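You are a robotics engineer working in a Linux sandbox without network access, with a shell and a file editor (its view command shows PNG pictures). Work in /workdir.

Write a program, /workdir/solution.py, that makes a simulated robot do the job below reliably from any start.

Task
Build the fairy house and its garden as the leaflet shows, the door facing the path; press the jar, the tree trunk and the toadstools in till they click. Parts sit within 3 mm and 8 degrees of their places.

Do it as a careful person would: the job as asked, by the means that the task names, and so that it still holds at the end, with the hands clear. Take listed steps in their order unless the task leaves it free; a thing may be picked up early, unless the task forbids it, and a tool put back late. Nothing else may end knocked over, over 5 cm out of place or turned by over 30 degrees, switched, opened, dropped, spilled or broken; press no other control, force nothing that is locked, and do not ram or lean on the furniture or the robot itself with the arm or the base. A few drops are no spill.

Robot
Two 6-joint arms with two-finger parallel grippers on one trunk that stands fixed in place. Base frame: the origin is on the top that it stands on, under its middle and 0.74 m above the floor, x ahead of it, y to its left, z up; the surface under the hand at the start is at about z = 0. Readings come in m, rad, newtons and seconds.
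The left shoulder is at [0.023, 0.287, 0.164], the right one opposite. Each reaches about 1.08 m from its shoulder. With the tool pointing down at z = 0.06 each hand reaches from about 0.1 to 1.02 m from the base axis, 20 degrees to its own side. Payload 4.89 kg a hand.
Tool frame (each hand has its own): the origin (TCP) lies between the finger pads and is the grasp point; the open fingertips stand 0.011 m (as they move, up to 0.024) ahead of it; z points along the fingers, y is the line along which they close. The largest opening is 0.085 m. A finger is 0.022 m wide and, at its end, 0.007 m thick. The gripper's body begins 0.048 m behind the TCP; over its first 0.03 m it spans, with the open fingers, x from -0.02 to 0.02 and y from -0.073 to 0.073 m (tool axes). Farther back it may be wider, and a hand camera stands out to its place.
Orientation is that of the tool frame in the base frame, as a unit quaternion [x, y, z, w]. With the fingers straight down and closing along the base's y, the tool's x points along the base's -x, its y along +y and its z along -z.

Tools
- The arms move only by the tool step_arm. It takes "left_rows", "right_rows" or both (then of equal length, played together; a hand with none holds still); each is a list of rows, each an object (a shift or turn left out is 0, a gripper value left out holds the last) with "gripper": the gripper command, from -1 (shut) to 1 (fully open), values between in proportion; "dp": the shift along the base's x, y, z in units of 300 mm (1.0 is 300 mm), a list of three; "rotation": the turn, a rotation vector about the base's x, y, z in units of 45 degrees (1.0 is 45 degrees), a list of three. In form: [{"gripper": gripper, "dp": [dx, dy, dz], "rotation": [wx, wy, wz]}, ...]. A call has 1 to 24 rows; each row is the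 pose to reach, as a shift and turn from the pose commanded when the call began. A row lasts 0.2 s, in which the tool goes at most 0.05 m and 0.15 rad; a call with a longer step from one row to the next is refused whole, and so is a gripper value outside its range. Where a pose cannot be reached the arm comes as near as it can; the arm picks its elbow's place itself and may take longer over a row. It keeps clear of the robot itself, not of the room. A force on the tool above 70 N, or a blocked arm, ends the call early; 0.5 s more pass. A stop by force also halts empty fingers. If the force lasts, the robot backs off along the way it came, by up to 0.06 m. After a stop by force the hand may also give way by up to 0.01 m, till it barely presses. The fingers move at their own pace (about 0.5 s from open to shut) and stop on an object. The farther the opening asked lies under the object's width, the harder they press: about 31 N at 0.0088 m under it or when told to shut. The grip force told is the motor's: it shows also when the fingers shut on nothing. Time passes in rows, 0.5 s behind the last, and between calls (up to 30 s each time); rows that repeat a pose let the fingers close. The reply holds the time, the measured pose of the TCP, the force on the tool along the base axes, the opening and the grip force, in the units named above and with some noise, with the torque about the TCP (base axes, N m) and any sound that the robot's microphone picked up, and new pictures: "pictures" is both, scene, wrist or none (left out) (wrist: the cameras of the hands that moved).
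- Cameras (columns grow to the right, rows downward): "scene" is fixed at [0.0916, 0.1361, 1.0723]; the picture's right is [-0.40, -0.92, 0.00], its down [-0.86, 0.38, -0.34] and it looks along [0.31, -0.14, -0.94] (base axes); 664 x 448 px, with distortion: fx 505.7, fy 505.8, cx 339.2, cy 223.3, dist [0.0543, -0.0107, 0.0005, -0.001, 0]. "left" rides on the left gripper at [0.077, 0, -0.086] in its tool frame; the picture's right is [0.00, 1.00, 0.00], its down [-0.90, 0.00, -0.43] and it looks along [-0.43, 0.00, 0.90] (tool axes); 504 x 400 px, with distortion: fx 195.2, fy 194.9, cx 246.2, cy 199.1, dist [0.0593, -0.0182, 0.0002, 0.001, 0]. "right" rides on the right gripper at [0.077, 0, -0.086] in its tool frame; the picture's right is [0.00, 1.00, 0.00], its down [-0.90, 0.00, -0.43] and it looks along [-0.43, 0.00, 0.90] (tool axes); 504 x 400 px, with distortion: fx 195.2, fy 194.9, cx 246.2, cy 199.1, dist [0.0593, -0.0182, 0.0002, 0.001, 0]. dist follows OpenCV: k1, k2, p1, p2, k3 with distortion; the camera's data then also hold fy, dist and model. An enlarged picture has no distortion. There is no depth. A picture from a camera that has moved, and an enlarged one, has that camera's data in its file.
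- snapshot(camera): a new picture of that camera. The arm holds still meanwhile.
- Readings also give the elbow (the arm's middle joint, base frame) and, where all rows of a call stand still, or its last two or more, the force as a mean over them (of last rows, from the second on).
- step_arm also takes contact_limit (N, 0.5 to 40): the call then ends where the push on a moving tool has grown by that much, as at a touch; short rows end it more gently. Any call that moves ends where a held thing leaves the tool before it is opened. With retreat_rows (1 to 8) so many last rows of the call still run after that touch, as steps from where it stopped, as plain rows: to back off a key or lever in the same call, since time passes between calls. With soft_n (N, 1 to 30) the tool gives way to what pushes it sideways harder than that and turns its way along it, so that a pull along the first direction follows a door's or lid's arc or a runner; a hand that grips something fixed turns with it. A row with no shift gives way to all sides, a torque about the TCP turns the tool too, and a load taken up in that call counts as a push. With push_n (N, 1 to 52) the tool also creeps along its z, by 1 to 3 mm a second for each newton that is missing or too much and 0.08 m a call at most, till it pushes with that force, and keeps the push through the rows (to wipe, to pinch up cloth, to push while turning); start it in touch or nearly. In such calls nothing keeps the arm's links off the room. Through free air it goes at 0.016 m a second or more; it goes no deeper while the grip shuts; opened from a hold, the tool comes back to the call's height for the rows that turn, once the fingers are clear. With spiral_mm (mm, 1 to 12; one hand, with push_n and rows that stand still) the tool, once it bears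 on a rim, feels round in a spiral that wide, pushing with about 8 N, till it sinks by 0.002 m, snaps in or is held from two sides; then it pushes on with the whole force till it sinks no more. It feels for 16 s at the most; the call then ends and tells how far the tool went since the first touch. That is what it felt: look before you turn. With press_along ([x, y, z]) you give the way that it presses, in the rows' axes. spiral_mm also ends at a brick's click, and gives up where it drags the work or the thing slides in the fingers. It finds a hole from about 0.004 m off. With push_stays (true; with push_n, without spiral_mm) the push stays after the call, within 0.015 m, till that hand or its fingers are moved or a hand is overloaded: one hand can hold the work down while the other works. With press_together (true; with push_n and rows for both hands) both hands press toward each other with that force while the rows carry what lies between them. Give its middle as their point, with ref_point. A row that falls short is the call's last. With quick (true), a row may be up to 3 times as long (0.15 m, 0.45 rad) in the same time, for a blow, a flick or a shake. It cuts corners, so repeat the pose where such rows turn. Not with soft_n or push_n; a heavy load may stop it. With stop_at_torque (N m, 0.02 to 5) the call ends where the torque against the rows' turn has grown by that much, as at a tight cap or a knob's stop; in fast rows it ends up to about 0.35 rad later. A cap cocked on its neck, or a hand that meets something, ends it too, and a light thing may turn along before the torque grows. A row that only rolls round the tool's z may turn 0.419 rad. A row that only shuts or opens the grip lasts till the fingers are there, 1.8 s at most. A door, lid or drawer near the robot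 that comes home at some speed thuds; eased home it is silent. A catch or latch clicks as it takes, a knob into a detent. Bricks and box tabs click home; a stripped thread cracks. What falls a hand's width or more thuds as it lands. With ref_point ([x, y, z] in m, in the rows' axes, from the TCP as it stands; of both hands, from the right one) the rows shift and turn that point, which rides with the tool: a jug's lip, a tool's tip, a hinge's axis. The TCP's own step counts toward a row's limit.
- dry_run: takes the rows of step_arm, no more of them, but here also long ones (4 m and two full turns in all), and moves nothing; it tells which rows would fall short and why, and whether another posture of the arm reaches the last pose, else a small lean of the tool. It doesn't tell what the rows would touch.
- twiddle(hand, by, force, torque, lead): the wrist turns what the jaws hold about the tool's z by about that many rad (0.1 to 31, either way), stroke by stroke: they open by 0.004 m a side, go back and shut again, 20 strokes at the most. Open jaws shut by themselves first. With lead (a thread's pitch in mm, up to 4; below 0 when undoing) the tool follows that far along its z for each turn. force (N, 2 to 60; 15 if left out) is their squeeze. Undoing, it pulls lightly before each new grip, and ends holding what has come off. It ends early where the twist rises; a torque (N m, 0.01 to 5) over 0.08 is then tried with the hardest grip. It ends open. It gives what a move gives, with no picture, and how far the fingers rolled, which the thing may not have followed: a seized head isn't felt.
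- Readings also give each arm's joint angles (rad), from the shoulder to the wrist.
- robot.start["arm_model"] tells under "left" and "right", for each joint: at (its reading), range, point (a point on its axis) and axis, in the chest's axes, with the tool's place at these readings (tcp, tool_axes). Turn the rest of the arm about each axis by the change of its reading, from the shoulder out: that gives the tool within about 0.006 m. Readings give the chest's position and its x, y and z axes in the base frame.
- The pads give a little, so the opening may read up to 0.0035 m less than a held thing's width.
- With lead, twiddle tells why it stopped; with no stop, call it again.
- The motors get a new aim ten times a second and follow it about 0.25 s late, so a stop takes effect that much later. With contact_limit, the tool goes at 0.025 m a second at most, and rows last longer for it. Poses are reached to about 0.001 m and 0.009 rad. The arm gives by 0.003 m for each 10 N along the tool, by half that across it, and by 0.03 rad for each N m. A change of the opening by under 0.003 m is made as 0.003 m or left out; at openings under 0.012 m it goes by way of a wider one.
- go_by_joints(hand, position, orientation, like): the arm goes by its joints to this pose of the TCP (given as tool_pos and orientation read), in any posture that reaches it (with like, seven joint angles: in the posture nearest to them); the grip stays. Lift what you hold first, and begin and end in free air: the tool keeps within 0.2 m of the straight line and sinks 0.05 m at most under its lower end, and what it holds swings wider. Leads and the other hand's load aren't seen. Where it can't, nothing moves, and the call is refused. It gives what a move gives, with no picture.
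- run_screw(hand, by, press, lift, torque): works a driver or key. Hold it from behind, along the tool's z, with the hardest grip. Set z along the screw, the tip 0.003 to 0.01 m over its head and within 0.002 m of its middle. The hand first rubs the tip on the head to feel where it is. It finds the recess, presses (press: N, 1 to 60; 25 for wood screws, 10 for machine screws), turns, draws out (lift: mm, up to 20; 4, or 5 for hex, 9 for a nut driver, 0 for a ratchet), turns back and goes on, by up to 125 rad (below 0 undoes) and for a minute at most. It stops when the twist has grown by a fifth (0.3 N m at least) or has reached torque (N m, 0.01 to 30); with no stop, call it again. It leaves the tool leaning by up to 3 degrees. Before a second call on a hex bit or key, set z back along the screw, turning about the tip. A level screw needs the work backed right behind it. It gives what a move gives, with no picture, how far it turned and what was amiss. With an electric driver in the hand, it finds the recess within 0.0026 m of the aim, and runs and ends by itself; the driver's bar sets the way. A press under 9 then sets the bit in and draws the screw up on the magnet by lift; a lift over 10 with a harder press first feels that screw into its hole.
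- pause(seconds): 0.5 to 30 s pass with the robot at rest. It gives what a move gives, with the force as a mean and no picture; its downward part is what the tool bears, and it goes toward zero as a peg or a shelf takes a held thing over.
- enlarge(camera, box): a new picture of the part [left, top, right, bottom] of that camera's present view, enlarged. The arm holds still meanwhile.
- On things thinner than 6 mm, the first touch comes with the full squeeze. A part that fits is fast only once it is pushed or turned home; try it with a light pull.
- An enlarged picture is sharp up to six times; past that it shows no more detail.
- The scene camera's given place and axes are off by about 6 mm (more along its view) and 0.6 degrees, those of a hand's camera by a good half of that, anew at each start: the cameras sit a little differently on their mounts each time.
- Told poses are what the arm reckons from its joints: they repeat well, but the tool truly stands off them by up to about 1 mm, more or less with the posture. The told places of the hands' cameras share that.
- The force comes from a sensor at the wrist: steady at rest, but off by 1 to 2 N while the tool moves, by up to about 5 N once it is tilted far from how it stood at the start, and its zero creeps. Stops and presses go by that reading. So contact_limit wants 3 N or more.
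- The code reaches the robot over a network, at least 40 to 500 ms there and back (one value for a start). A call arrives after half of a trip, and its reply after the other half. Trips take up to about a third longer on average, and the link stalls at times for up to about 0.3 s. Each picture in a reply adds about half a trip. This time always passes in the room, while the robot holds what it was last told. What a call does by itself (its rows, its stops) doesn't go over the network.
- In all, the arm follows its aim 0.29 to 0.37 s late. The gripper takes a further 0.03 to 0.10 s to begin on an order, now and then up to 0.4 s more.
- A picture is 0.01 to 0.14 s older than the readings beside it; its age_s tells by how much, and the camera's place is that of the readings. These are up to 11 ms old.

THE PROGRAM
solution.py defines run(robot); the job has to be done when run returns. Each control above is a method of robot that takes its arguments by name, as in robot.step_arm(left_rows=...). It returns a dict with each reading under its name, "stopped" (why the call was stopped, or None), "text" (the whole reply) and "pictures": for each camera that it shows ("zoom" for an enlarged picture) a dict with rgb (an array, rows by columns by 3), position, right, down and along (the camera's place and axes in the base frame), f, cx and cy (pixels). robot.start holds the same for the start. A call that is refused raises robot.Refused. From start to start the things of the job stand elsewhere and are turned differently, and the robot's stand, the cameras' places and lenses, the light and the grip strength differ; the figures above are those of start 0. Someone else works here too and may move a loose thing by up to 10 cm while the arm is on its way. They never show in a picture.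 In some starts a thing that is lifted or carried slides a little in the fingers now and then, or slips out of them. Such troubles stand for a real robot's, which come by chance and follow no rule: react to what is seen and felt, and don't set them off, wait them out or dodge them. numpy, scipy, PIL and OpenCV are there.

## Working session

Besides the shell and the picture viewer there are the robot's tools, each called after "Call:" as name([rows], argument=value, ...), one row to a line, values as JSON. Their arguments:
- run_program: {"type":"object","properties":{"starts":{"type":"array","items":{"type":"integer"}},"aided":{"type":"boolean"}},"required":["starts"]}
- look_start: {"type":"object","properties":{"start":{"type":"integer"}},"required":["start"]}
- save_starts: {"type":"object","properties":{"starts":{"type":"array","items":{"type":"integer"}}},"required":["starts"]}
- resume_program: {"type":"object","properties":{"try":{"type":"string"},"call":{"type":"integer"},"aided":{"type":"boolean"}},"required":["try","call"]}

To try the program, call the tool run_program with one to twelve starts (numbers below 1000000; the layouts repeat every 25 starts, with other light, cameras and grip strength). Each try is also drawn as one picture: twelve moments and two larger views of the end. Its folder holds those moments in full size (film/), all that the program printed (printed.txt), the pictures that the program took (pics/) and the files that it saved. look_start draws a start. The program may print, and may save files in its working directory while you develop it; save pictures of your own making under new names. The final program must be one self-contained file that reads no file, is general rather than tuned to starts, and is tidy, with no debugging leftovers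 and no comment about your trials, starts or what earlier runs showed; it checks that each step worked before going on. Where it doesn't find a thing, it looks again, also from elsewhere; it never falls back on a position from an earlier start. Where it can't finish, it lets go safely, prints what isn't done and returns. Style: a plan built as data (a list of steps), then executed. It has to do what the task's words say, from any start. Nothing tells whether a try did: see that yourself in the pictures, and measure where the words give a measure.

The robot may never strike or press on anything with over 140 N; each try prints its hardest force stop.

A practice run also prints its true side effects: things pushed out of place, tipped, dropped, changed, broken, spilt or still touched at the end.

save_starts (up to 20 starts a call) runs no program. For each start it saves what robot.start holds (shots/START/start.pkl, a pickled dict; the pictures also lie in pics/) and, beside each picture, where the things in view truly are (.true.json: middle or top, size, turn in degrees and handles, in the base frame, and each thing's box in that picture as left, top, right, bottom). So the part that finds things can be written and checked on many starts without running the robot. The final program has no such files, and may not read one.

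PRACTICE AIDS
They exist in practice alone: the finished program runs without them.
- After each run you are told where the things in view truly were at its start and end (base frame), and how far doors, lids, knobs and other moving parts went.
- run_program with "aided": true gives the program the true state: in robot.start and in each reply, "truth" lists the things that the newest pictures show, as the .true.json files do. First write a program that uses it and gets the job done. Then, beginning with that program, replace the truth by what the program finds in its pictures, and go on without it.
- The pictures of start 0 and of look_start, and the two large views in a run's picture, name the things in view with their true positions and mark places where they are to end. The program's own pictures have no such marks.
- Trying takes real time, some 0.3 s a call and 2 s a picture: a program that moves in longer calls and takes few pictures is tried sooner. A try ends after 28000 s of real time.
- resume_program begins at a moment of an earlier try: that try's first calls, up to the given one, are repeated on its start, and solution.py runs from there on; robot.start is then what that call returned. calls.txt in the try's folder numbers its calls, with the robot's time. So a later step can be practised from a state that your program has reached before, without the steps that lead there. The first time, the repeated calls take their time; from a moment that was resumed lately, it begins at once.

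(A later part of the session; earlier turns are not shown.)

```bash
cd /workdir; cat src/60_search.py src/65_label.py src/70_find.py
```

```text
# ---------------------------------------------------------------- searching pictures for a thing

Match = namedtuple("Match", "score pose")

# The tilts in which a thing may be found, each with the turns about its own axis that look different.
ROUND = (0,)
ATTITUDES = {
    "slab": {0: range(0, 360, 6)},
    "board": {0: range(0, 180, 6)},
    "leaflet": {0: range(-120, -59, 5)},
    "candle": dict.fromkeys((0, 25, 90, 135), ROUND),
    "jar": dict.fromkeys((0, 72, 90, 108, 180), ROUND),
    "yellow toadstool": dict.fromkeys((0, 25, 50, 73, 95, 115, 138, 160, 180), ROUND),
    "red toadstool": dict.fromkeys((0, 25, 50, 73, 95, 115, 138, 160, 180), ROUND),
    "trunk": dict.fromkeys((0, 70, 90, 110), ROUND),
    "crown": dict.fromkeys((0, 30, 60, 90), ROUND),
    "bird": {0: range(0, 360, 30), 60: (-90, 90), 88: (-120, -60, 0, 60, 120), 112: (-120, -60, 0, 60, 120), 145: (-90, 90)},
    "roof": dict.fromkeys((0, 15, 120, 150, 180), ROUND),
    "pot": dict.fromkeys((0, 30, 60, 88, 120, 180), ROUND),
    "fence": {0: range(0, 180, 12), 65: (0,), 90: (0, 90), 115: (0,), 180: range(0, 180, 15)},
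    "arch": {0: range(0, 180, 12), 72: (0,), 90: (0, 90), 108: (0,)},
}


@lru_cache(maxsize=None)
def attitudes(kind):
    found = []
    for tilt, rolls in ATTITUDES[kind].items():
        count = max(1, round((30 if kind in ("fence", "arch", "trunk", "jar") else 18) * np.sin(np.radians(tilt))))
        found += [turn("z", 360 * k / count) @ turn("x", tilt) @ turn("z", roll) for k in range(count) for roll in rolls]
    return found


def level_grid(cell, half):
    steps = np.arange(-half, half + 1) * cell
    return np.stack([*np.meshgrid(steps, steps), np.zeros((len(steps),) * 2)], -1)


def edge_field(channels):
    """The way and the strength of the edges in an image's channels, as the two parts of the doubled angle."""
    across, down = (np.array([cv2.Sobel(channel, cv2.CV_32F, *order, scale=1 / 8) for channel in channels])
                    for order in ((1, 0), (0, 1)))
    return np.sum([across ** 2 - down ** 2, 2 * across * down], axis=1), np.sum(across ** 2 + down ** 2, axis=0)


def widened(mask, cells=1):
    return cv2.dilate(mask.astype(np.uint8), None, iterations=cells) > 0


class Chart:
    """A view redrawn on a level grid round a point, as evidence of each colour and of edges."""

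    def __init__(self, view, centre, cell, half, others):
        self.view, self.centre, self.cell = view, centre, cell
        pixels = view.project(centre + level_grid(cell, half)).astype(np.float32)
        blur = max(0.6, 0.4 * cell * view.focal / norm(centre - view.eye))
        rgb = cv2.remap(cv2.GaussianBlur(view.rgb.astype(np.float32), (0, 0), blur), pixels, None, cv2.INTER_LINEAR,
                        borderMode=cv2.BORDER_REPLICATE)
        layers, numbers, _ = paint(surroundings(view, others), view.project, view.size)
        numbers = cv2.remap(numbers, pixels, None, cv2.INTER_NEAREST, borderValue=-1)
        self.known = np.array([stroke.piece.colour for stroke in layers] + ["none"])[numbers]
        self.seen = view.shows(pixels) & (self.known != "hand")
        self.colours = np.moveaxis(view.likeness(rgb), -1, 0).copy()
        for name in {stroke.piece.colour for stroke in layers} & set(COLOURS) - {"wood", "lawn"}:
            self.colours[COLOUR_INDEX[name]] *= ~widened(self.known == name)
        self.colours[:, ~self.seen] = self.colours[:, self.seen].mean(axis=1, keepdims=True) if self.seen.any() else 0
        ways, power = edge_field(np.moveaxis(np.log(rgb + 15) @ OPPONENT, -1, 0))
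        unexplained = ~widened(~self.seen) & (cv2.dilate(numbers, None) == cv2.erode(numbers, None))
        self.edges = np.array([cv2.GaussianBlur(way * unexplained / (power + 0.045 ** 2), (0, 0), 0.6) for way in ways])

    @cached_property
    def spectra(self):
        return fft.rfft2(np.r_[self.colours, self.edges], [fft.next_fast_len(len(self.seen), real=True)] * 2)

    def response(self, layers, half):
        """How well the strokes fit (about 1 at best), for each level shift that the chart has room for."""
        def flatten(points):
            rays = points - self.view.eye
            hits = self.view.eye + rays * (self.centre[2] - self.view.eye[2]) / np.minimum(rays[:, 2:], -0.02)
            return (hits - self.centre)[:, :2] / self.cell + half

        layers, numbers, _ = paint(layers, flatten, (2 * half + 1,) * 2)
        inks = np.array([2 * COLOUR_INDEX[stroke.piece.colour] + (stroke.piece.faces is not None) if stroke.own else -1
                         for stroke in layers] + [-1])[numbers]
        present = np.unique(inks[inks >= 0])
        colours, printed = np.divmod(present, 2)
        shifts, size = len(self.seen) - 2 * half, [self.spectra.shape[1]] * 2
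        if printed.all():
            return np.zeros((shifts, shifts))
        masks = (inks == present[:, None, None]).astype(np.float32)
        shares = masks.sum(axis=(1, 2)) ** 0.7
        shares = np.where(printed, 0.2, shares / shares[printed == 0].sum())
        bands = [cv2.dilate(mask, None, iterations=3) - mask for mask in masks]
        ways, power = edge_field(masks)
        kernels = [share * (mask / mask.sum() - band / max(band.sum(), 1)) for share, mask, band in zip(shares, masks, bands)]
        spectra = fft.rfft2(np.r_[kernels, ways / max(power.sum(), 1)], size)
        return 0.6 * fft.irfft2(np.sum(spectra.conj() * self.spectra[[*colours, -2, -1]], axis=0), size)[:shifts, :shifts]


def grain(thing):
    """The cell size for charting a thing, and how many cells its image may reach from its middle."""
    cell = float(np.clip(thing.radius / 22, 0.0009, 0.006))
    return cell, int(min(1.5 * thing.radius + 0.008, thing.radius + 0.03) / cell) + 3


def agreement(thing, pose, views, others):
    """How well the views bear out that a thing has this pose."""
    centre, (cell, half) = moved(pose, thing.middle)[0], grain(thing)
    scores, weights = [], []
    for view in views:
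        chart = Chart(view, centre, cell, half, others)
        layers = surroundings(view, others) + strokes(view, thing.pieces, pose, True, others)
        scores.append(chart.response(layers, half)[0, 0])
        weights.append(chart.seen[half // 2:-half // 2, half // 2:-half // 2].mean())
    return float(np.sum(scores) / max(np.sum(weights), 0.7))


def scan(thing, views, others, place, span, ground, count=3):
    """The best few rough poses of a thing that rests within `span` of a place."""
    cell, half = grain(thing)
    reach = int(span / cell)
    offsets = level_grid(cell, reach)
    floor = ground.at(place + offsets).round(3)
    levels = {0.0: widened(floor == 0, int(0.008 / cell))}
    levels.update({float(level): floor == level for level in np.float32([0.018, 0.022, 0.032])})
    levels = {level: allowed for level, allowed in levels.items() if allowed.any()}
    if not levels:
        return []
    centre = np.r_[place[:2], np.mean(list(levels)) + min(thing.middle[2], 0.03) * (thing.kind != "leaflet")]
    charts = [Chart(view, centre, cell, half + reach, others) for view in views]
    cover = sum(cv2.blur(chart.seen.astype(np.float32), (half, half))[half:-half, half:-half] for chart in charts)
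    bodies = [piece for piece in thing.pieces if piece.colour != "peg" or piece.middle[2] > PEG_LENGTH]
    matches = []
    for attitude, (level, allowed) in product(attitudes(thing.kind), levels.items()):
        middle, lowest = moved(attitude, thing.middle)[0], moved(attitude, thing.points)[:, 2].min()
        in_hole = level > 0 and attitude[2, 2] > 0.99 and len(bodies) < len(thing.pieces)
        pose = shift(*(centre - middle)[:2], level - lowest - PEG_LENGTH * in_hole) @ attitude
        scores = sum(chart.response(strokes(chart.view, bodies if in_hole else thing.pieces, pose, True), half)
                     for chart in charts) / np.maximum(cover, 0.7)
        best = np.unravel_index(np.where(allowed, scores, -1).argmax(), scores.shape)
        matches.append(Match(scores[best], shift(*offsets[best]) @ pose))
    return sorted(matches, key=lambda match: -match.score)[:count]


def pinpoint(thing, views, others, place, span, ground, count=3, guesses=()):
    """The best fitted pose of a thing near a place, and its score; a guess that holds up counts a little more."""
    leeway = FLATLY if thing.kind in SUPPORTS else FREELY if len(views) > 1 else FREELY * (1, 1, 0.1, 1, 1, 1)
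    reaches = np.geomspace(np.clip(140 * thing.radius, 3, 10), 0.8, 7)
    rough = [match.pose for match in scan(thing, views, others, place, span, ground, count)]
    poses = [refine(thing, pose, views, others, leeway, reaches=reaches).pose for pose in [*guesses, *rough]]
    return max((Match(agreement(thing, pose, views, others) + 0.05 * (number < len(guesses)), pose)
                for number, pose in enumerate(poses)), key=lambda match: match.score, default=Match(0.0, None))


def hunches(thing, views, others, place, span, count):
    """The places where the views show a patch of the thing's colours that nothing known explains."""
    main = max(thing.pieces, key=lambda piece: piece.size)
    cell, half = 0.003, int(span / 0.003)
    centre, width = np.r_[place[:2], 0.025], max(np.sort(np.ptp(main.points, axis=0))[1] / 4 / cell, 1.5)
    weights, votes, voters = np.zeros(len(COLOURS), np.float32), 0, 0
    weights[COLOUR_INDEX["cream"]] = 0.3 * any(piece.colour == "cream" for piece in thing.pieces)
    weights[COLOUR_INDEX[main.colour]] = 1
    for view in views:
        chart = Chart(view, centre, cell, half, others)
        usable = chart.seen & ~widened(chart.known == "paper", 4) & ~widened(~np.isin(chart.known, ("none", "wood", "lawn")))
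        patch = np.tensordot(weights, np.maximum(chart.colours - 0.35, 0), 1) * usable
        patch = cv2.GaussianBlur(patch, (0, 0), width) - cv2.GaussianBlur(patch, (0, 0), 4 * width)
        edginess = cv2.GaussianBlur(norm(chart.edges, axis=0), (0, 0), 2 * width)
        votes, voters = votes + cv2.dilate(patch * edginess, None, iterations=2), voters + usable
    votes = cv2.GaussianBlur(votes / np.maximum(voters, 1.5), (0, 0), 1.5)
    places = []
    while len(places) < count and votes.max() > 0.001:
        row, column = np.unravel_index(votes.argmax(), votes.shape)
        places.append(centre + cell * np.array([column - half, row - half, 0]))
        cv2.circle(votes, (int(column), int(row)), int(max(0.025, 0.9 * thing.radius) / cell), 0, -1)
    return places


def best_views(views, place, count=3):
    """The sharpest few views of a place, from different sides."""
    chosen = []
    for view in sorted(views, key=lambda view: norm(view.eye - place) / view.focal):
        if (view.shows(view.project(place), 0.02 * view.focal / norm(view.eye - place))
                and all(angle(view.eye - place, other.eye - place) > 15 for other in chosen)):
            chosen.append(view)
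    return chosen[:count]
# ---------------------------------------------------------------- the jar's label

LABEL_RADIUS, LABEL_MIDDLE = 0.029, 0.04525
STONES = np.arange(18, 27, 0.5) * MM            # heights of the stonework, next to the mouth
DOOR = np.arange(22, 46, 1.0) * MM              # heights at which the door has its full width
DOOR_WIDTH = 46                                 # degrees
UPENDED = shift(z=2 * LABEL_MIDDLE) @ turn("x", 180)


def unwrap(pose, view, heights):
    """The tints of a band of the label, a column a degree, and how squarely the view shows each of them."""
    normals = np.c_[circle(360), np.zeros(360)]
    points = LABEL_RADIUS * normals + heights[:, None, None] * UP
    facing = np.sum(unit(moved(inv(pose), view.eye) - points) * normals, axis=-1)
    pixels = view.project(moved(pose, points)).astype(np.float32)
    band = tints(cv2.remap(view.smooth, pixels, None, cv2.INTER_LINEAR)) - view.cast
    return band, np.maximum(facing - 0.15, 0) * view.shows(pixels)


def stonework(pose, views):
    """How much of the band where the stones should be is darker than the paper beside it."""
    total, weight = 0.0, 1e-6
    for view in views:
        band, facing = unwrap(pose, view, STONES)
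        shade = np.percentile(band[..., 2], 75, axis=0) - band[..., 2]
        total += np.sum(facing * np.clip(shade / 0.08 - 1, 0, 1))
        weight += facing.sum()
    return total / weight


def door_turn(pose, views):
    """How far the jar must be turned about its axis to have the blue door on its -y side; None if no door shows."""
    blue, weight = np.zeros(360), np.zeros(360)
    for view in views:
        band, facing = unwrap(pose, view, DOOR)
        blue += np.sum(facing * np.clip((band[..., 1] - band[..., 0]) / 0.35 - 0.2, 0, 1), axis=0)
        weight += facing.sum(axis=0)
    blue = np.where(weight > 0.3, blue / np.maximum(weight, 1e-6) - 0.5, 0)
    offsets = (np.arange(360) - np.arange(360)[:, None] + 180) % 360 - 180
    template = np.where(np.abs(offsets) <= DOOR_WIDTH / 2, 1, -1) * (np.abs(offsets) <= DOOR_WIDTH / 2 + 10)
    door = int(np.argmax(template @ blue))
    if template[door] @ blue < 0.36 * np.abs(template[door]).sum():
        return None
    share = np.abs(template[door]) * (blue + 0.5)
    return door + offsets[door] @ share / share.sum() + 90
# ---------------------------------------------------------------- keeping track of the things

SURE, LIKELY = 0.5, 0.34                 # scores of a match
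SIDES = {"left": 1, "right": -1}
TABLE_MIDDLE = np.array([0.4, 0.05, 0.0])
MOUNT_PLAY = np.array([0.003] * 3 + [0.006] * 3)
LEVEL_NUDGE = np.array([0.003, 0.003, 1e-4, 1e-6, 1e-6, 0.03])
SLIDE = np.array([0.003, 0.0003, 0.003, 0.015, 0.15, 0.03])
SEARCH_ORDER = ["roof", "crown", "arch", "trunk", "pot", "bird", "yellow toadstool", "red toadstool", "jar", "candle", "fence"]


class Finder:
    """Keeps the poses of the things in the room up to date."""

    def __init__(self, eyes):
        self.eyes, self.arms, self.room = eyes, eyes.arms, eyes.room

    def hand_for(self, place):
        beside = place[1] - (TABLE_MIDDLE if self.room.slab.pose is None else self.room.slab.centre)[1]
        return self.arms.active if self.arms.active and abs(beside) < 0.13 else "left" if beside >= 0 else "right"

    def sweep(self, place, radius, distance, count, taken=(), **wishes):
        """Pictures of a place from several sides."""
        views = []
        for _ in range(count):
            views.append(self.eyes.look(self.hand_for(place), place, radius, distance, taken=[*taken, *views], **wishes))
        return views

    def find_support(self, thing, views, place, span):
        others = [other for other in self.room.known(thing) if not other.built]
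        match = pinpoint(thing, best_views(views, place, 5), others, place, span, Relief([]), 2)
        if match.score > LIKELY:
            self.move(thing, match.pose)
        return match.score > LIKELY

    def move(self, thing, pose):
        """Notes a new pose; what is built on the slab goes with it."""
        for part in self.room.parts:
            if thing is self.room.slab and part.built:
                part.pose = pose @ inv(thing.pose) @ part.pose
        thing.pose = pose

    def find_slab(self):
        """Finds the slab and the leaflet from high up."""
        views, slab = [], self.room.slab
        for across in (0, 0.12, -0.12):
            views += self.sweep(TABLE_MIDDLE + (0, across, 0), 0.34, 0.42, 2, views, lean=14)
            if (self.find_support(slab, views, TABLE_MIDDLE, 0.24)
                    and self.find_support(self.room.leaflet, views, slab.centre + (0.2, 0, 0), 0.2)):
                return views
        raise Setback("the slab and the leaflet are not to be seen")

    def check_slab(self):
        """Measures the slab's pose anew, and gives the pictures."""
        slab = self.room.slab
        views = self.sweep(slab.centre + 0.02 * UP, 0.15, 0.32, 3)
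        fit = refine(slab, slab.pose, views, self.room.known(slab), FLATLY)
        if fit.support > 0.45:
            self.move(slab, fit.pose)
        elif not self.find_support(slab, views, slab.centre, 0.13):
            raise Setback("the slab is not to be seen")
        return views

    def calibrate(self, hand):
        """Measures how a camera sits on its hand, from pictures of the slab with the hand turned several ways."""
        slab, views = self.room.slab, []
        for yaw, azimuth in ((-70, 90), (0, 180), (70, 270), (0, 0)):
            tools = np.array([shift(*(slab.centre + distance * direction(azimuth, lean))) @ tool_facing(yaw + 25 * SIDES[hand])
                              @ shift(*-CAMERA[:3, 3]) for lean in (14, 0) for distance in (0.27, 0.31)])
            for tool in tools[self.room.aloft(hand, tools, WIDEST)][:1]:
                self.arms.go(hand, tool)
                views.append(self.eyes.shoot(hand, slab.centre, 0.13))
        if len(views) < 2 or not self.find_support(slab, views, slab.centre, 0.04):
            raise Setback("the slab is not where it was")
        fit = refine(slab, slab.pose, views, [], FLATLY, reaches=(7, 6, 4, 3, 2, 1.2, 0.8, 0.8), mount_leeway=MOUNT_PLAY)
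        if fit.support < 0.45:
            raise Setback("the pictures of the slab do not agree")
        slab.pose, self.eyes.mounts[hand] = fit.pose, self.eyes.mounts[hand] @ fit.mount
        return views

    def map_the_table(self):
        """Finds the slab, the leaflet, the two boards and all parts."""
        views, slab, beside = self.find_slab(), self.room.slab, {}
        for hand, side in SIDES.items():
            views += self.calibrate(hand)
            beside[hand] = slab.centre + (-0.03, 0.27 * side, 0)
            views += self.sweep(beside[hand], 0.2, 0.38, 3)
        views += self.sweep(slab.centre, 0.2, 0.38, 2)
        for view in views:
            view.camera = view.told @ self.eyes.mounts[view.hand]
        self.room.leaflet.pose = refine(self.room.leaflet, self.room.leaflet.pose, views, [slab], FLATLY, reaches=(8, 5, 3, 2)).pose
        for hand, place in beside.items():
            board = self.room.things[hand + " board"]
            if not (self.find_support(board, views, place, 0.15)
                    or self.find_support(board, self.sweep(place, 0.3, 0.42, 3, views), place, 0.25)):
                raise Setback(f"the {board.name} is not to be seen")
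        self.search(views, slab.centre, 0.6)
        self.search_everywhere(views)

    def search(self, views, place, span):
        """Looks for the missing parts in some pictures, and goes closer where these leave a doubt."""
        for least in (SURE, LIKELY):
            for kind in SEARCH_ORDER:
                wanted = [part for part in self.room.missing() if part.kind == kind]
                for hunch in hunches(wanted[0], views, self.room.known(), place, span, 3 + 2 * len(wanted)) if wanted else ():
                    match = pinpoint(wanted[0], best_views(views, hunch), self.room.known(), hunch, 0.027, self.room.ground(), 2)
                    if match.score > least:
                        wanted[0].pose = match.pose
                        if least == SURE or self.examine(wanted[0]):
                            wanted.pop(0)
                    if not wanted:
                        break

    def search_everywhere(self, taken=()):
        for ahead, across in product((0.05, -0.13), (-0.2, -0.4, 0, 0.2, 0.4)):
            if self.room.missing():
                place = self.room.slab.centre + (ahead, across, 0)
                with suppress(Setback):
                    self.search(self.sweep(place, 0.15, 0.32, 3, taken), place, 0.2)

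    def examine(self, thing):
        """Looks closely at a part where it is thought to be, and tells whether it is there."""
        place, others, jar = thing.centre, self.room.known(thing), thing.kind == "jar"
        guesses = [thing.pose @ turn("z", roll) for roll in (range(0, 360, 45) if thing.kind == "bird" else ROUND)]
        views = []

        def look(count):
            views.extend(self.sweep(place, thing.radius + 0.022, 0.22, count, views, thing=thing, lean=45 if jar else 27))

        for count in (2, 1):
            look(count)
            match = pinpoint(thing, views, others, place, 0.02, self.room.ground(), guesses=guesses)
            if not 0.25 < match.score < SURE + 0.05:
                break
        if match.score < LIKELY + 0.06:
            thing.pose, thing.lost_at = None, place
            return False
        pose = thing.upright(match.pose)
        if jar:
            pose = max(pose, pose @ UPENDED, key=lambda way: stonework(way, views))
            while (door := door_turn(pose, views)) is None and pose[2, 2] > 0.99 and len(views) < 6:
                look(1)
            thing.facing_known = door is not None and pose[2, 2] > 0.99
            pose = pose @ turn("z", door or 0)
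        thing.pose = pose
        return True

    def look_round(self, place):
        """Checks the loose parts near a place, and searches there for those that are missing."""
        views = self.sweep(place, 0.15, 0.32, 3)
        doubtful = {part: part.pose for part in self.room.parts
                    if part.pose is not None and not part.built and len(near := best_views(views, part.centre)) > 1
                    and agreement(part, part.pose, near, self.room.known(part)) < 0.25}
        for part in doubtful:
            part.pose = None
        self.search(views, place, 0.22)
        for part, pose in doubtful.items():
            part.pose = pose if part.pose is None else part.pose

    def locate(self, thing):
        """Measures a part's pose, searching ever wider if it is not where it was."""
        for search in (lambda: None, lambda: self.look_round(thing.lost_at), self.search_everywhere):
            if thing.pose is None and thing.lost_at is None:
                thing.lost_at = self.room.slab.centre
            search()
            if thing.pose is not None and self.examine(thing):
                return
        raise Setback(f"the {thing.name} is not to be seen")

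    def track(self, thing, hand, place, radius, held=()):
        """Corrects a thing's place by a picture from where the hand is."""
        view = self.eyes.shoot(hand, place, radius)
        others = [*self.room.known(thing), *held]
        fit = refine(thing, thing.pose, [view], others, LEVEL_NUDGE, reaches=(3, 2, 1.2, 0.8, 0.8))
        if fit.support < 0.35 or norm(moved(fit.pose, thing.middle)[0] - thing.centre) > 0.004:
            raise Setback(f"the {thing.name} is not where it was")
        self.move(thing, fit.pose)

    def in_hand(self, thing, hand, grip):
        """The tool's pose in the frame of the part that it holds, which may have slid from `grip`."""
        tool = self.arms.tool(hand)
        pose = tool @ inv(grip)
        view = self.eyes.shoot(hand, moved(pose, thing.middle)[0], thing.radius + 0.012)
        pads = tool @ shift(z=fingertip(view.opening) - 0.007)
        fit = refine(thing, pose, [view], [], SLIDE, pads, reaches=(4, 3, 2, 1.2, 0.8, 0.6))
        if fit.support < 0.35:
            raise Setback(f"the {thing.name} has slid in the fingers")
        return inv(fit.pose) @ tool
```

```bash
cd /workdir; cat src/75_grasp.py src/80_handle.py src/90_plan.py
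```

```text
# ---------------------------------------------------------------- choosing grasps

# A grip: the height on the part's axis that the pads close on and the part's width there (millimetres),
# the turns of the closing line about that axis (None for any), the most pitch, and how little it is liked.
Grip = namedtuple("Grip", "height width turns pitch cost", defaults=(None, 140, 0))
GRIPS = {
    "candle": [Grip(13, 35.8)],
    "jar": [Grip(62, 58, pitch=60), Grip(46, 58, cost=0.2)],
    "yellow toadstool": [Grip(29.5, 26)],
    "red toadstool": [Grip(29.5, 26)],
    "trunk": [Grip(42, 14.3), Grip(28, 15.5, cost=0.5)],
    "crown": [Grip(19, 42.8)],
    "bird": [Grip(19.5, 16, (90, 270)), Grip(25, 24.4, (0, 180), cost=2)],
    "roof": [Grip(43, 21, pitch=15)],
    "pot": [Grip(26, 16)],
    "fence": [Grip(32, 6.3, (0, 180), pitch=30), Grip(27, 58, (90, 270), cost=1)],
    "arch": [Grip(62, 8.6, (0, 180), pitch=30), Grip(38, 42.6, (90, 270), cost=1)],
}
DEPTHS = {7: 0, 10: 0.1, 4.5: 0.6, 3: 1.5}           # how far the fingertips reach past the grip, and the cost
OFFSETS = {0: 0, -4: 0.4, 4: 0.4, -7: 1.2, 7: 1.2}   # how far the grip lies off the pads' middle, and the cost
LYING = {"jar": 90, "yellow toadstool": 73, "red toadstool": 73, "trunk": 88, "pot": 86, "candle": 90}
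SLACK, MOST_LEAN = 0.004, 66
ANY_TURN = range(0, 360, 15)

# Tool poses in the part's frame, their costs, the part's width between the pads, and whether that is exact.
Family = namedtuple("Family", "tools costs width exact")
Move = namedtuple("Move", "cost hand grip family pick_opening end put_opening")


def closing_turns(pose, choice):
    """The turns about a part's axis, out of a choice or else any, at which the closing line lies about level."""
    up = pose[2, :3]
    turns = (heading(up) if norm(up[:2]) > 0.01 else 0) + np.array(ANY_TURN) if choice is None else choice
    return [yaw for yaw in turns if abs(up @ turn("z", yaw)[:3, 1]) < (0.06 if choice is None else 0.45)]


def grasps(thing, pose):
    """The families of exact grasps for a part in a pose."""
    for grip in GRIPS[thing.kind]:
        turns = closing_turns(pose, grip.turns)
        pitches = [pitch for pitch in np.arange(-135, 136, 7.5) if abs(pitch) <= grip.pitch]
        tip = fingertip(grip.width * MM)
        aims = np.array([shift(z=grip.height * MM) @ tool_facing(yaw, pitch) for yaw in turns for pitch in pitches])
        nudges = np.array([shift(offset * MM, 0, depth * MM - tip) for depth in DEPTHS for offset in OFFSETS])
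        costs = grip.cost + np.add.outer([*DEPTHS.values()], [*OFFSETS.values()]).ravel()
        if len(aims):
            yield Family((aims[:, None] @ nudges).reshape(-1, 4, 4), np.tile(costs, len(aims)), grip.width * MM, True)


def pinches(thing, pose):
    """The families of rough grasps from above, at any turn, for getting a part out of a tight place."""
    lowest = moved(pose, thing.points)[:, 2].min()
    sites = moved(pose, np.outer([grip.height * MM for grip in GRIPS[thing.kind]] + [thing.middle[2]], UP))
    choices = list(product(sites, ANY_TURN, (0, -5, 5), (0, -3, 3, -6, 6), (0, -20, 20)))
    tools = np.array([inv(pose) @ shift(*site[:2], max(site[2] - 0.007, lowest + 0.003 + abs(pitch) * 2e-4))
                      @ tool_facing(yaw, pitch) @ shift(x * MM, y * MM, -fingertip(0.01))
                      for site, yaw, x, y, pitch in choices])
    costs = np.array([abs(x) / 6 + abs(y) / 12 for _, _, x, y, _ in choices])
    for width in (0.014, 0.022, 0.03, 0.038, 0.046, 0.056, 0.068, 0.08):
        if width < 2 * thing.radius + 0.008:
            yield Family(tools, costs + 15 * width, width, False)


def lean_cost(ups, tools):
    """The cost of each tool pose (rows) for each way that may be up in the part's frame (columns)."""
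    lean, sideways = np.degrees(np.arccos(np.clip(-tools[:, :3, 2] @ ups.T, -1, 1))), np.abs(tools[:, :3, 1] @ ups.T)
    return np.where((lean < MOST_LEAN) & (sideways < 0.45), 0.5 * (lean / 30) ** 2 + 10 * sideways, np.inf)


def tightness(room):
    return np.interp(room, (0, *FINGER_ROOM), (1e3, 2, 0.8, 0.3, 0))


class Planner:
    """Chooses a hand and a grasp.  With some `whim` it tries other choices than last time."""

    def __init__(self, arms):
        self.arms, self.room = arms, arms.room
        self.random = np.random.default_rng(0)
        self.whim = 0.0

    def best_move(self, thing, start, ends, families):
        """The best way of taking a part from one pose to any of some others; None if there is none."""
        best, ends = None, np.array(ends).reshape(-1, 4, 4)
        ups, which = np.unique(ends[:, 2, :3].round(4), axis=0, return_inverse=True)
        for family in families if len(ends) else ():
            costs = family.costs + self.whim * self.random.random(len(family.costs))
            costs = costs[:, None] + lean_cost(start[None, 2, :3], family.tools) + lean_cost(ups, family.tools)
            least = costs.min(axis=1)
            costs[costs > least[:, None] + 2] = np.inf
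            order = np.argsort(least)[:np.isfinite(least).sum()]
            for batch, hand in product(np.array_split(order, len(order) * max(len(ends) // max(len(ups), 1), 8) // 1500 + 1), PARKED):
                if len(batch) == 0 or best and least[batch[0]] + 0.3 > best.cost:
                    break
                move = self.best_of(thing, hand, start, ends, family, family.tools[batch], costs[batch][:, which.ravel()])
                best = move if move and (best is None or move.cost < best.cost) else best
        return best

    def best_of(self, thing, hand, start, ends, family, grips, costs):
        opening = family.width + SLACK
        pick_room = self.room.finger_room(hand, start @ grips, opening, thing if family.exact else None)
        rows, columns = np.nonzero(np.isfinite(costs) & (pick_room > 0)[:, None])
        if len(rows) == 0:
            return None
        puts = ends[columns] @ grips[rows]
        put_room = self.room.finger_room(hand, puts, opening, thing)
        first, last = joints_for(hand, start @ grips[rows]), joints_for(hand, puts)
        effort = np.nan_to_num(0.15 * norm(last - first, axis=1) + 0.02 * (first[:, 5] ** 2 + last[:, 5] ** 2))
        total = costs[rows, columns] + tightness(pick_room[rows]) + tightness(put_room) + effort + 0.2 * (hand != self.arms.active)
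        best = total.argmin()
        if put_room[best] == 0:
            return None
        pick_opening, put_opening = (min(opening + room, WIDEST) for room in (pick_room[rows[best]], put_room[best]))
        return Move(total[best], hand, grips[rows[best]], family, pick_opening, ends[columns[best]], put_opening)

    def rests(self, thing, attitudes, turns=range(0, 360, 30)):
        """Poses in which a part rests on a free spot in one of these attitudes."""
        centred = [shift(*-moved(attitude, thing.middle)[0]) @ attitude for attitude in attitudes]
        resting = [shift(z=-moved(attitude, thing.points)[:, 2].min()) @ attitude for attitude in centred]
        return [shift(*spot) @ turn("z", yaw) @ attitude
                for spot in self.room.free_spots(thing, 6) for yaw in turns for attitude in resting]

    def plan(self, thing, goals):
        """The move to a goal or, failing that, to a pose from which there is a better way on."""
        def move_to(ends, start=thing.pose):
            return self.best_move(thing, start, ends, grasps(thing, start))

        move = move_to(goals)
        if move is None and thing.kind in LYING:
            rolls = closing_turns(thing.pose, None)
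            stops = self.rests(thing, [turn("y", -LYING[thing.kind]) @ turn("z", -roll) for roll in rolls])
            for _ in range(8):
                move = move_to(stops)
                if move is None or move_to(goals, move.end):
                    break
                stops = [stop for stop in stops if norm(stop[:3, 2:] - move.end[:3, 2:]) > 0.001]
        if move is None and thing.kind == "bird":
            move = move_to([goals[0] @ turn("z", yaw) for yaw in ANY_TURN])
        move = move or self.best_move(thing, thing.pose, self.rests(thing, [thing.pose], range(0, 360, 90)), pinches(thing, thing.pose))
        if move is None:
            raise Setback(f"the fingers cannot get at the {thing.name}")
        return move


# ---------------------------------------------------------------- picking up, putting down and pressing

LIGHT_PUSH, CLICK_PUSH, FINGERTIP_PUSH = 8, 26, 36


class Hands:
    def __init__(self, finder):
        self.finder, self.arms, self.room = finder, finder.arms, finder.room

    def approach(self, hand, tool, opening):
        """Sets the fingers and brings the hand to hover over a pose."""
        self.arms.take(hand)
        self.arms.grip(hand, opening)
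        self.arms.go(hand, self.room.hover(hand, tool, opening, self.arms.load))

    def line_up(self, hand, tool):
        self.arms.straight(hand, raised(tool, self.arms.tool(hand)[2, 3]))

    def rise(self, hand):
        tool = self.arms.tool(hand)
        self.arms.straight(hand, self.room.hover(hand, tool, self.arms.opening(hand), self.arms.load), 0.012)

    def get_clear(self):
        """After a setback: puts down what the hand may still hold, right where it is, and lifts the hand."""
        hand, thing = self.arms.active, self.room.held
        if thing:
            tool = self.arms.tool(hand)
            self.arms.lower(hand, shift(z=-moved(tool, self.arms.load)[:, 2].min()) @ tool)
            self.arms.grip(hand, min(self.arms.opening(hand) + 0.008, WIDEST))
            thing.lost_at, self.room.held, self.arms.load = tool[:3, 3] * (1, 1, 0), None, None
        if hand:
            self.rise(hand)

    def pick_up(self, thing, move):
        hand, family = move.hand, move.family
        self.approach(hand, thing.pose @ move.grip, move.pick_opening)
        self.finder.track(thing, hand, thing.centre, thing.radius + 0.015)
        self.line_up(hand, thing.pose @ move.grip)
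        if self.arms.lower(hand, thing.pose @ move.grip) > 0.002:
            raise Setback(f"the fingers met something on their way to the {thing.name}")
        self.arms.grip(hand, 0)
        width = self.arms.opening(hand)
        if not (family.width - 0.004 < width < family.width + 0.0025 if family.exact else width > 0.003):
            self.arms.grip(hand, move.pick_opening)
            raise Setback(f"the fingers did not close on the {thing.name} as planned")
        self.hold(thing, move.grip)

    def hold(self, thing, grip):
        self.room.held, thing.pose, thing.built = thing, None, False
        self.arms.load = moved(inv(grip), thing.points[::max(1, len(thing.points) // 250)])

    def let_go(self, thing, hand, grip, opening):
        self.arms.grip(hand, opening)
        thing.pose, self.room.held, self.arms.load = self.arms.tool(hand) @ inv(grip), None, None
        self.rise(hand)

    def transfer(self, thing, move, seat):
        """Carries out a move.  `seat` is the step of the plan, if the move ends in the part's seat."""
        hand, start = move.hand, thing.pose
        self.pick_up(thing, move)
        try:
            self.rise(hand)
            grip = self.seat(thing, move, seat) if seat else self.set_down(thing, move, move.end)
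        except Setback:
            if self.arms.opening(hand) < 0.003:
                thing.lost_at, self.room.held, self.arms.load = self.arms.tool(hand)[:3, 3] * (1, 1, 0), None, None
            else:
                self.let_go(thing, hand, self.set_down(thing, move, start, False), move.pick_opening)
            raise
        self.let_go(thing, hand, grip, move.put_opening)

    def bring(self, thing, move, end, grip, measure):
        """Hovers with a part over a pose, and gives the grip as it is by then."""
        for _ in range(2):
            self.arms.go(move.hand, self.room.hover(move.hand, end @ grip, move.put_opening, self.arms.load))
            if self.arms.opening(move.hand) < 0.003:
                raise Setback(f"the {thing.name} has slipped out of the fingers")
            if not measure:
                break
            before, grip = grip, self.finder.in_hand(thing, move.hand, grip)
            self.hold(thing, grip)
            if norm(moved(inv(grip), thing.points) - moved(inv(before), thing.points), axis=1).max() < 0.004:
                break
        return grip

    def set_down(self, thing, move, end, measure=True):
        grip = self.bring(thing, move, end, move.grip, measure and move.family.exact)
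        self.line_up(move.hand, end @ grip)
        self.arms.lower(move.hand, shift(z=-0.001) @ end @ grip)
        return grip

    def seat(self, thing, move, step):
        """Puts a part into its seat, feeling for the hole if need be, and gives the grip."""
        hand, grip, slab, host = move.hand, move.grip, self.room.slab, self.room.things[step.host]
        on_slab = inv(slab.pose) @ move.end
        for _ in range(3):
            grip = self.bring(thing, move, slab.pose @ on_slab, grip, True)
            held = [replace(thing, pose=self.arms.tool(hand) @ inv(grip))]
            self.finder.track(host, hand, (slab.pose @ on_slab)[:3, 3], 0.09 if host is slab else host.radius + 0.015, held)
            end = slab.pose @ on_slab
            end[:2, 3] = end[:2, 3] if host is slab else host.top[:2]
            target = end @ grip
            if not self.room.finger_room(hand, target[None], move.family.width)[0]:
                raise Setback(f"the {thing.name} has slid too far for its seat")
            self.line_up(hand, target)
            short = self.arms.lower(hand, shift(z=-0.001) @ target)
            if step.clicks:
                thing.clicked = self.arms.push(hand, CLICK_PUSH, spiral_mm=3) or self.arms.push(hand, CLICK_PUSH)
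            elif short > 0.004:
                self.arms.push(hand, LIGHT_PUSH, spiral_mm=3)
            if thing.clicked or self.arms.tool(hand)[2, 3] - target[2, 3] < 0.0055:
                return grip
            self.rise(hand)
        raise Setback(f"the {thing.name} does not go into its seat")

    def press_home(self, thing):
        """Presses on top of a part with the shut fingertips."""
        tools = np.array([shift(*thing.top) @ tool_facing(yaw, pitch) @ shift(z=-fingertip(0))
                          for pitch in (0, -15, 15) for yaw in sorted(range(-180, 180, 15), key=abs)])
        for hand in sorted(PARKED, key=lambda hand: hand != self.arms.active):
            for tool in tools[self.room.finger_room(hand, shift(z=-0.008) @ tools, 0, thing) > 0][:1]:
                self.approach(hand, tool, 0)
                if self.arms.lower(hand, shift(z=-0.002) @ tool) > 0.007:
                    raise Setback(f"the fingers met something on their way to the {thing.name}")
                self.arms.push(hand, FINGERTIP_PUSH)
                thing.clicked = True
                return self.rise(hand)
        raise Setback(f"the fingers cannot press on the {thing.name}")


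# ---------------------------------------------------------------- the plan

# A step: the part, its seat on the slab (millimetres, degrees), what it sits on, and whether it clicks in.
Step = namedtuple("Step", "name kind at height yaw host clicks", defaults=(0, "slab", False))
PLAN = [
    Step("candle", "candle", RING, 28.5),
    Step("jar", "jar", RING, 22, clicks=True),
    Step("yellow toadstool", "yellow toadstool", STOOL_SEATS[0], 11, clicks=True),
    Step("front red toadstool", "red toadstool", STOOL_SEATS[1], 11, clicks=True),
    Step("back red toadstool", "red toadstool", STOOL_SEATS[2], 11, clicks=True),
    Step("tree trunk", "trunk", TRUNK_SEAT, 11, clicks=True),
    Step("tree crown", "crown", TRUNK_SEAT, 62, host="tree trunk"),
    Step("bird", "bird", TRUNK_SEAT, 89, host="tree crown"),
    Step("roof", "roof", RING, 92, host="jar"),
    Step("chimney pot", "pot", RING, 131, host="roof"),
    Step("left side fence", "fence", (-107, -14), 11, 90),
    Step("left front fence", "fence", (-72, -68), 11),
    Step("right front fence", "fence", (72, -68), 11),
    Step("right side fence", "fence", (107, -14), 11, 90),
    Step("arch", "arch", (0, -68), 11),
]
SAME_TURNS = {"jar": (0,), "bird": (0,), "fence": (0, 180), "arch": (0, 180)}
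NEAR_ENOUGH, STRAIGHT_ENOUGH = 0.003, 8
ATTEMPTS = 12


class Builder:
    def __init__(self, robot):
        supports = [Thing("slab", "slab"), Thing("leaflet", "leaflet"), Thing("left board", "board"), Thing("right board", "board")]
        self.room = Room(supports + [Thing(step.name, step.kind) for step in PLAN])
        self.arms = Arms(robot, self.room)
        self.finder = Finder(Eyes(robot, self.arms))
        self.planner, self.hands = Planner(self.arms), Hands(self.finder)

    def seats(self, step):
        seat = self.room.slab.pose @ shift(*np.r_[step.at, step.height] * MM) @ turn("z", step.yaw)
        return [seat @ turn("z", yaw) for yaw in SAME_TURNS.get(step.kind, ANY_TURN)]

    def misfit(self, step):
        """How a part stands off its seat: the shift of its middle, and the angle."""
        thing, seats = self.room.things[step.name], self.seats(step)
        turned = min(np.degrees(norm(gap(seat, thing.pose)[1])) for seat in seats)
        off = turned if step.kind in SAME_TURNS else angle(thing.pose[:3, 2], UP)
        return thing.centre - moved(seats[0], thing.middle)[0], off if thing.facing_known else 180

    def advance(self, step, strictness):
        """Looks at a part and does the next thing that it needs; tells whether it was found in its seat."""
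        thing = self.room.things[step.name]
        self.finder.locate(thing)
        offset, turned = self.misfit(step)
        if norm(offset) < strictness * NEAR_ENOUGH and turned < strictness * STRAIGHT_ENOUGH and thing.clicked == step.clicks:
            thing.built = True
        elif step.clicks and norm(offset[:2]) < NEAR_ENOUGH and abs(offset[2]) < 0.011 and turned < STRAIGHT_ENOUGH:
            self.hands.press_home(thing)
        else:
            thing.clicked = False
            seats = self.seats(step)
            move = self.planner.plan(thing, seats if thing.facing_known else self.planner.rests(thing, [np.eye(4)]))
            self.hands.transfer(thing, move, step if norm(move.end[:3, 3] - seats[0][:3, 3]) < MM else None)
        return thing.built

    def build(self, step):
        self.room.things[step.name].built, self.planner.whim = False, 0.0
        for attempt in range(ATTEMPTS):
            try:
                if self.advance(step, 0.75 if attempt < 4 else 1):
                    return
            except Setback as setback:
                print(f"{step.name}: {setback}; trying again")
                self.planner.whim += 0.4
                self.recover(step)
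        raise Setback(f"the {step.name} could not be put in its place")

    def recover(self, step):
        """Gets the hand clear and checks what else may have moved."""
        thing = self.room.things[step.name]
        with suppress(Setback):
            self.hands.get_clear()
            self.finder.check_slab()
            self.finder.look_round(thing.lost_at if thing.pose is None else thing.centre)

    def prepare(self):
        self.arms.clear_the_table()
        for attempts_left in (2, 1, 0):
            try:
                return self.finder.map_the_table()
            except Setback:
                if not attempts_left:
                    raise

    def inspect(self):
        """The steps whose parts no longer seem to sit in their places."""
        views = self.finder.check_slab()
        parts = [(step, self.room.things[step.name]) for step in PLAN if step.kind != "candle"]
        return [step for step, part in parts if agreement(part, part.pose, views, self.room.known(part)) < LIKELY]


def run(robot):
    builder = Builder(robot)
    try:
        builder.prepare()
        for step in PLAN:
            builder.build(step)
        for step in builder.inspect():
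            builder.build(step)
        print("The fairy house and its garden are built.")
    except Setback as setback:
        print(f"Stopped: {setback}. Not done:", ", ".join(part.name for part in builder.room.parts if not part.built))
    with suppress(Setback):
        builder.hands.get_clear()
        builder.arms.park()
```

```bash
cd /workdir; cat dev/rec.py; cat dev/fake.py
```

```text
# ---- dev only: recording
import pickle, time, traceback
REC=[]; STATE={'robot':None,'tag':'','truth':None,'b':None}
def log(*a):
    b=STATE['b']; print('%6.1f'%b.arms.reading['t'],*a,file=LOG,flush=True)
def V6(T): return np.r_[T[:3,3]*1000,np.degrees(cv2.Rodrigues(T[:3,:3])[0][:,0])].round(1).tolist()
def desc(th,pose=None):
    pose=th.pose if pose is None else pose
    if pose is None: return 'None'
    return '%s tilt %.0f dir %.0f yaw %.0f'%((moved(pose,th.middle)[0]*1000).round(1).tolist(),angle(pose[:3,2],UP),heading(pose[:3,2]),heading(pose[:3,0]))
KINDS={'garden slab':'slab','small electric candle':'candle','spotted roof':'roof','chimney pot':'pot','tree crown':'crown','little bird':'bird','picket fence':'fence','garden arch':'arch','cottage jar':'jar','tree trunk':'trunk','toadstool':'red toadstool'}
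def truth_things(truth):
    out=[]
    for t in truth:
        if t['name'] in KINDS:
            th=Thing(KINDS[t['name']],KINDS[t['name']]); R=turn('z',float(t['yaw']))@turn('x',float(t['tilt'])); th.pose=shift(*t['centre'])@R@shift(*-th.middle); out.append(th)
    return out
def vs_truth(th,pose=None):
    pose=th.pose if pose is None else pose
    if pose is None or not STATE['truth']: return ''
    c=moved(pose,th.middle)[0]; L=[t for t in STATE['truth'] if KINDS.get(t['name'],'').split()[-1:]==th.kind.split()[-1:]]
    if not L: return '| not in truth'
    t=min(L,key=lambda t:norm(c-t['centre'])); return '| err %s true tilt %s yaw %s'%(((c-t['centre'])*1000).round(1).tolist(),t['tilt'],t['yaw'])
class Spy:
    def __init__(s,r): s.r=r; s.start=r.start; s.Refused=r.Refused; s.n=0
    def enlarge(s,**k):
        s.n+=1; o=s.r.enlarge(**k); STATE['truth']=o.get('truth'); return o
    def step_arm(s,**k):
        s.n+=1; o=s.r.step_arm(**k); h='left' if 'left_rows' in k else 'right'
        extra=[l[:110] for l in o.get('text','').split('\n') if l.startswith(('heard','the ')) ]
        if o['stopped'] or extra or 'push_n' in k: print('%6.1f'%o['t'],'   #%d'%s.n,{a:b for a,b in k.items() if 'rows' not in a and a!='press_along'},np.round(np.array(o[h+'_tool_pos'])*1000,1).tolist(),o[h+'_force'],o[h+'_width'],(o['stopped'] or '')[8:85],extra,file=LOG,flush=True)
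        return o
def wrap(cls,name,before=None,after=None):
    f=getattr(cls,name)
    def g(self,*a,**k):
        old=STATE['tag']; STATE['tag']=name+' '+(a[0].name if a and hasattr(a[0],'name') else '') if name not in('shoot','lower','grip') else old
        if before: before(self,*a,**k)
        try: r=f(self,*a,**k)
        except Setback as e: log('  !',name,e); raise
        finally: STATE['tag']=old
        if after: after(self,r,*a,**k)
        return r
    setattr(cls,name,g)
def _shot(self,v,*a,**k):
    REC.append(dict(tag=STATE['tag'],hand=v.hand,png=cv2.imencode('.png',v.rgb)[1].tobytes(),f=v.focal,middle=v.middle,told=v.told,camera=v.camera,tool=v.tool,opening=v.opening,truth=STATE['truth'],t=self.arms.reading['t'],n=self.robot.n,things=[(t.name,t.kind,None if t.pose is None else t.pose.copy()) for t in self.room.things.values()]))
wrap(Eyes,'shoot',after=_shot)
LAST={}
_pin,_ref=pinpoint,refine
def pinpoint(*a,**k):
    m=_pin(*a,**k); LAST['score']=m.score
    if STATE['tag'].startswith(('search','find_support')): log('    hunch',a[0].kind,'%.2f'%m.score,desc(a[0],m.pose) if m.pose is not None else None)
    return m
def refine(*a,**k):
    f=_ref(*a,**k); LAST['support']=f.support; LAST['fit']=f; LAST['from']=a[1]; return f
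wrap(Finder,'examine',after=lambda s,r,th:log('examine',th.name,'pic',len(REC),'%.2f'%LAST['score'],desc(th),th.facing_known,vs_truth(th)))
wrap(Finder,'track',after=lambda s,r,th,*a:log('track',th.name,'pic',len(REC),'sup %.2f'%LAST['support'],'moved',((th.centre-moved(LAST['from'],th.middle)[0])*1000).round(1).tolist(),vs_truth(th)))
wrap(Finder,'in_hand',after=lambda s,r,th,h,g:log('in_hand',th.name,'pic',len(REC),'sup %.2f'%LAST['support'],'foot moved',((inv(r)-inv(g))[:3,3]*1000).round(1).tolist(),'rot',V6(inv(r)@g)[3:],vs_truth(th,s.arms.tool(h)@inv(r))))
wrap(Finder,'calibrate',after=lambda s,r,h:log('calibrate',h,len(r),'sup %.2f'%LAST['support'],V6(s.eyes.mounts[h]),desc(s.room.slab),vs_truth(s.room.slab)))
for _n in('search','find_support','find_slab','look_round','search_everywhere'): wrap(Finder,_n)
wrap(Finder,'check_slab',after=lambda s,r:log('check_slab','sup %.2f'%LAST['support'],desc(s.room.slab),vs_truth(s.room.slab)))
wrap(Finder,'map_the_table',after=lambda s,r:[log('mapped',t.name,desc(t)) for t in s.room.things.values()])
wrap(Planner,'plan',after=lambda s,m,th,g:log('PLAN',th.name,'#%d'%s.arms.robot.n,m.hand,'cost %.1f'%m.cost,'w %.0f'%(m.family.width*1000),'exact' if m.family.exact else 'PINCH','open %.0f/%.0f'%(m.pick_opening*1000,m.put_opening*1000),'lean %.0f/%.0f'%tuple(angle((p@m.grip)[:3,2],-UP) for p in(th.pose,m.end)),'to',desc(th,m.end)))
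wrap(Arms,'lower',after=lambda s,r,h,p:log('  lower short %.1f'%(r*1000)))
wrap(Hands,'pick_up',after=lambda s,r,th,m:log('  holding %.1f'%(s.arms.opening(m.hand)*1000)))
wrap(Hands,'press_home',before=lambda s,th:log('PRESS',th.name))
wrap(Builder,'build',after=lambda s,r,st:log('BUILT',st.name,(s.misfit(st)[0]*1000).round(1).tolist(),'%.1f'%s.misfit(st)[1],'cpu %.0f'%time.process_time()))
wrap(Builder,'inspect',after=lambda s,r:log('inspect',[x.name for x in r]))
_init=Builder.__init__
def _i(self,robot): _init(self,robot); STATE['b']=self
Builder.__init__=_i
_run=run
def run(robot):
    global LOG
    LOG=open('log.txt','w')
    try: _run(Spy(robot))
    except Exception: traceback.print_exc(); print(traceback.format_exc(),file=LOG)
    finally: LOG.close(); pickle.dump(dict(rec=REC,truth=robot.start.get('truth')),open('rec.pkl','wb')); print(len(REC),'pictures, t',STATE['b'].arms.reading['t'],'cpu %.0f'%time.process_time())
# kinematic stand-in for the robot with a flat-colour renderer: checks the program's logic only
import pickle,numpy as np,cv2,sys
sys.path.insert(0,'/workdir')
import solution as S
from solution import *
NAMES={v:k for k,v in KINDS.items()}; NAMES['yellow toadstool']='toadstool'
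def rgb_of(c):
    if c=='hand': return np.array([25,25,28.])
    r,b,l=MEANS[COLOUR_INDEX[c]]; g=l+4.85-(r+b)/3
    return np.clip(np.exp([g+r,g,g+b])-8,0,255)
def world(n):
    for s,sup,out,m in pickle.load(open('/workdir/dev/fits.pkl','rb')):
        if s==n: return [Thing(k,k,p) for k,p in sup]+[Thing(k,k,p) for i,sc,k,p,tp,dt in out if p is not None]
class Fake:
    class Refused(Exception): pass
    def __init__(s,n):
        s.start=pickle.load(open(f'/workdir/shots/{n}/start.pkl','rb')); s.r=dict(s.start); s.calls=0; s.things=world(n); s.held=None
        s.rng=np.random.default_rng(0); s.jar=[t for t in s.things if t.kind=='jar'][0]
        S.stonework=lambda pose,views: pose[:3,2]@s.jar.pose[:3,2]
        S.door_turn=lambda pose,views: heading((inv(pose)@s.jar.pose)[:3,0])
    def tool(s,h):
        T=shift(*s.r[h+'_tool_pos']); T[:3,:3]=Rotation.from_quat(s.r[h+'_orientation']).as_matrix(); return T
    def step_arm(s,**k):
        s.r=dict(s.r); s.calls+=1; s.r['stopped']=None; s.r['text']=''
        for h in('left','right'):
            rows=k.get(h+'_rows')
            if not rows: continue
            assert len(rows)<=24
            p=np.zeros(3);R=Rotation.identity(); g=None
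            for r in rows:
                p1=np.array(r.get('dp',[0,0,0]))*0.3;R1=Rotation.from_rotvec(np.array(r.get('rotation',[0,0,0]))*np.pi/4)
                assert np.linalg.norm(p1-p)<0.0501 and (R1*R.inv()).magnitude()<0.1501,(np.linalg.norm(p1-p),(R1*R.inv()).magnitude())
                p,R=p1,R1
                if 'gripper' in r: g=(r['gripper']+1)*0.0425
            s.r[h+'_tool_pos']=list(np.array(s.r[h+'_tool_pos'])+p); s.r[h+'_orientation']=list((R*Rotation.from_quat(s.r[h+'_orientation'])).as_quat()); s.r['t']+=0.2*len(rows)+0.7
            T=s.tool(h)
            if s.held and s.held[0]==h: s.held[1].pose=T@s.held[2]
            if g is not None:
                old=s.r[h+'_width']; s.r[h+'_width']=g
                if g>old: s.held=None
                else:
                    tip=fingertip(old); P=np.stack(np.meshgrid(np.arange(-.011,.0111,.002),np.arange(-old/2,old/2,.0003),np.arange(tip-.035,tip,.002)),-1).reshape(-1,3)
                    for t in s.things:
                        if t.kind in SUPPORTS or norm(t.centre-T[:3,3])>0.08: continue
                        L=moved(inv(t.pose)@T,P); m=np.any([pc.contains(L) for pc in t.pieces if pc.faces is None],axis=0)
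                        if m.any() and np.ptp(P[m,1])>g:
                            t.pose=T@shift(y=-(P[m,1].max()+P[m,1].min())/2)@inv(T)@t.pose; s.r[h+'_width']=np.ptp(P[m,1]); s.held=(h,t,inv(T)@t.pose); break
            if 'push_n' in k and k['push_n']>20: s.r['text']='heard: snap'
        return s.r
    def enlarge(s,camera,box):
        s.r['t']+=0.5
        T=s.tool(camera); C=T@CAMERA; L=s.start['pictures'][camera]; k=504/(box[2]-box[0])
        pic=dict(rgb=np.full((400,504,3),128,'u1'),f=L['f']*k,cx=(L['cx']-box[0])*k,cy=(L['cy']-box[1])*k,position=C[:3,3],right=C[:3,0],down=C[:3,1],along=C[:3,2])
        v=View(pic,camera,np.eye(4),T,min(s.r[camera+'_width'],WIDEST))
        layers,im,_=paint(surroundings(v,s.things),lambda p:(v.project(p)+0.5)*2-0.5,v.size*2)
        pal=np.array([rgb_of(l.piece.colour) for l in layers]+[rgb_of('table')],np.float32)
        pic['rgb']=np.clip(cv2.resize(pal[im],(504,400),interpolation=cv2.INTER_AREA)+s.rng.normal(0,2,(400,504,3)),0,255).astype('u1')
        truth=[dict(name=NAMES[t.kind],centre=t.centre,tilt=round(angle(t.pose[:3,2],UP)),yaw=round(heading(t.pose[:3,0]))) for t in s.things if t.kind in NAMES]
        return {'pictures':{'zoom':pic},'truth':truth}
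if __name__=='__main__':
    import os,time
    for n in map(int,sys.argv[1:]):
        os.makedirs(f'/workdir/dev/fk/{n}',exist_ok=True); os.chdir(f'/workdir/dev/fk/{n}'); S.REC.clear(); r=Fake(n); print('== start',n,len(r.things)); S.run(r); print('calls',r.calls)
```

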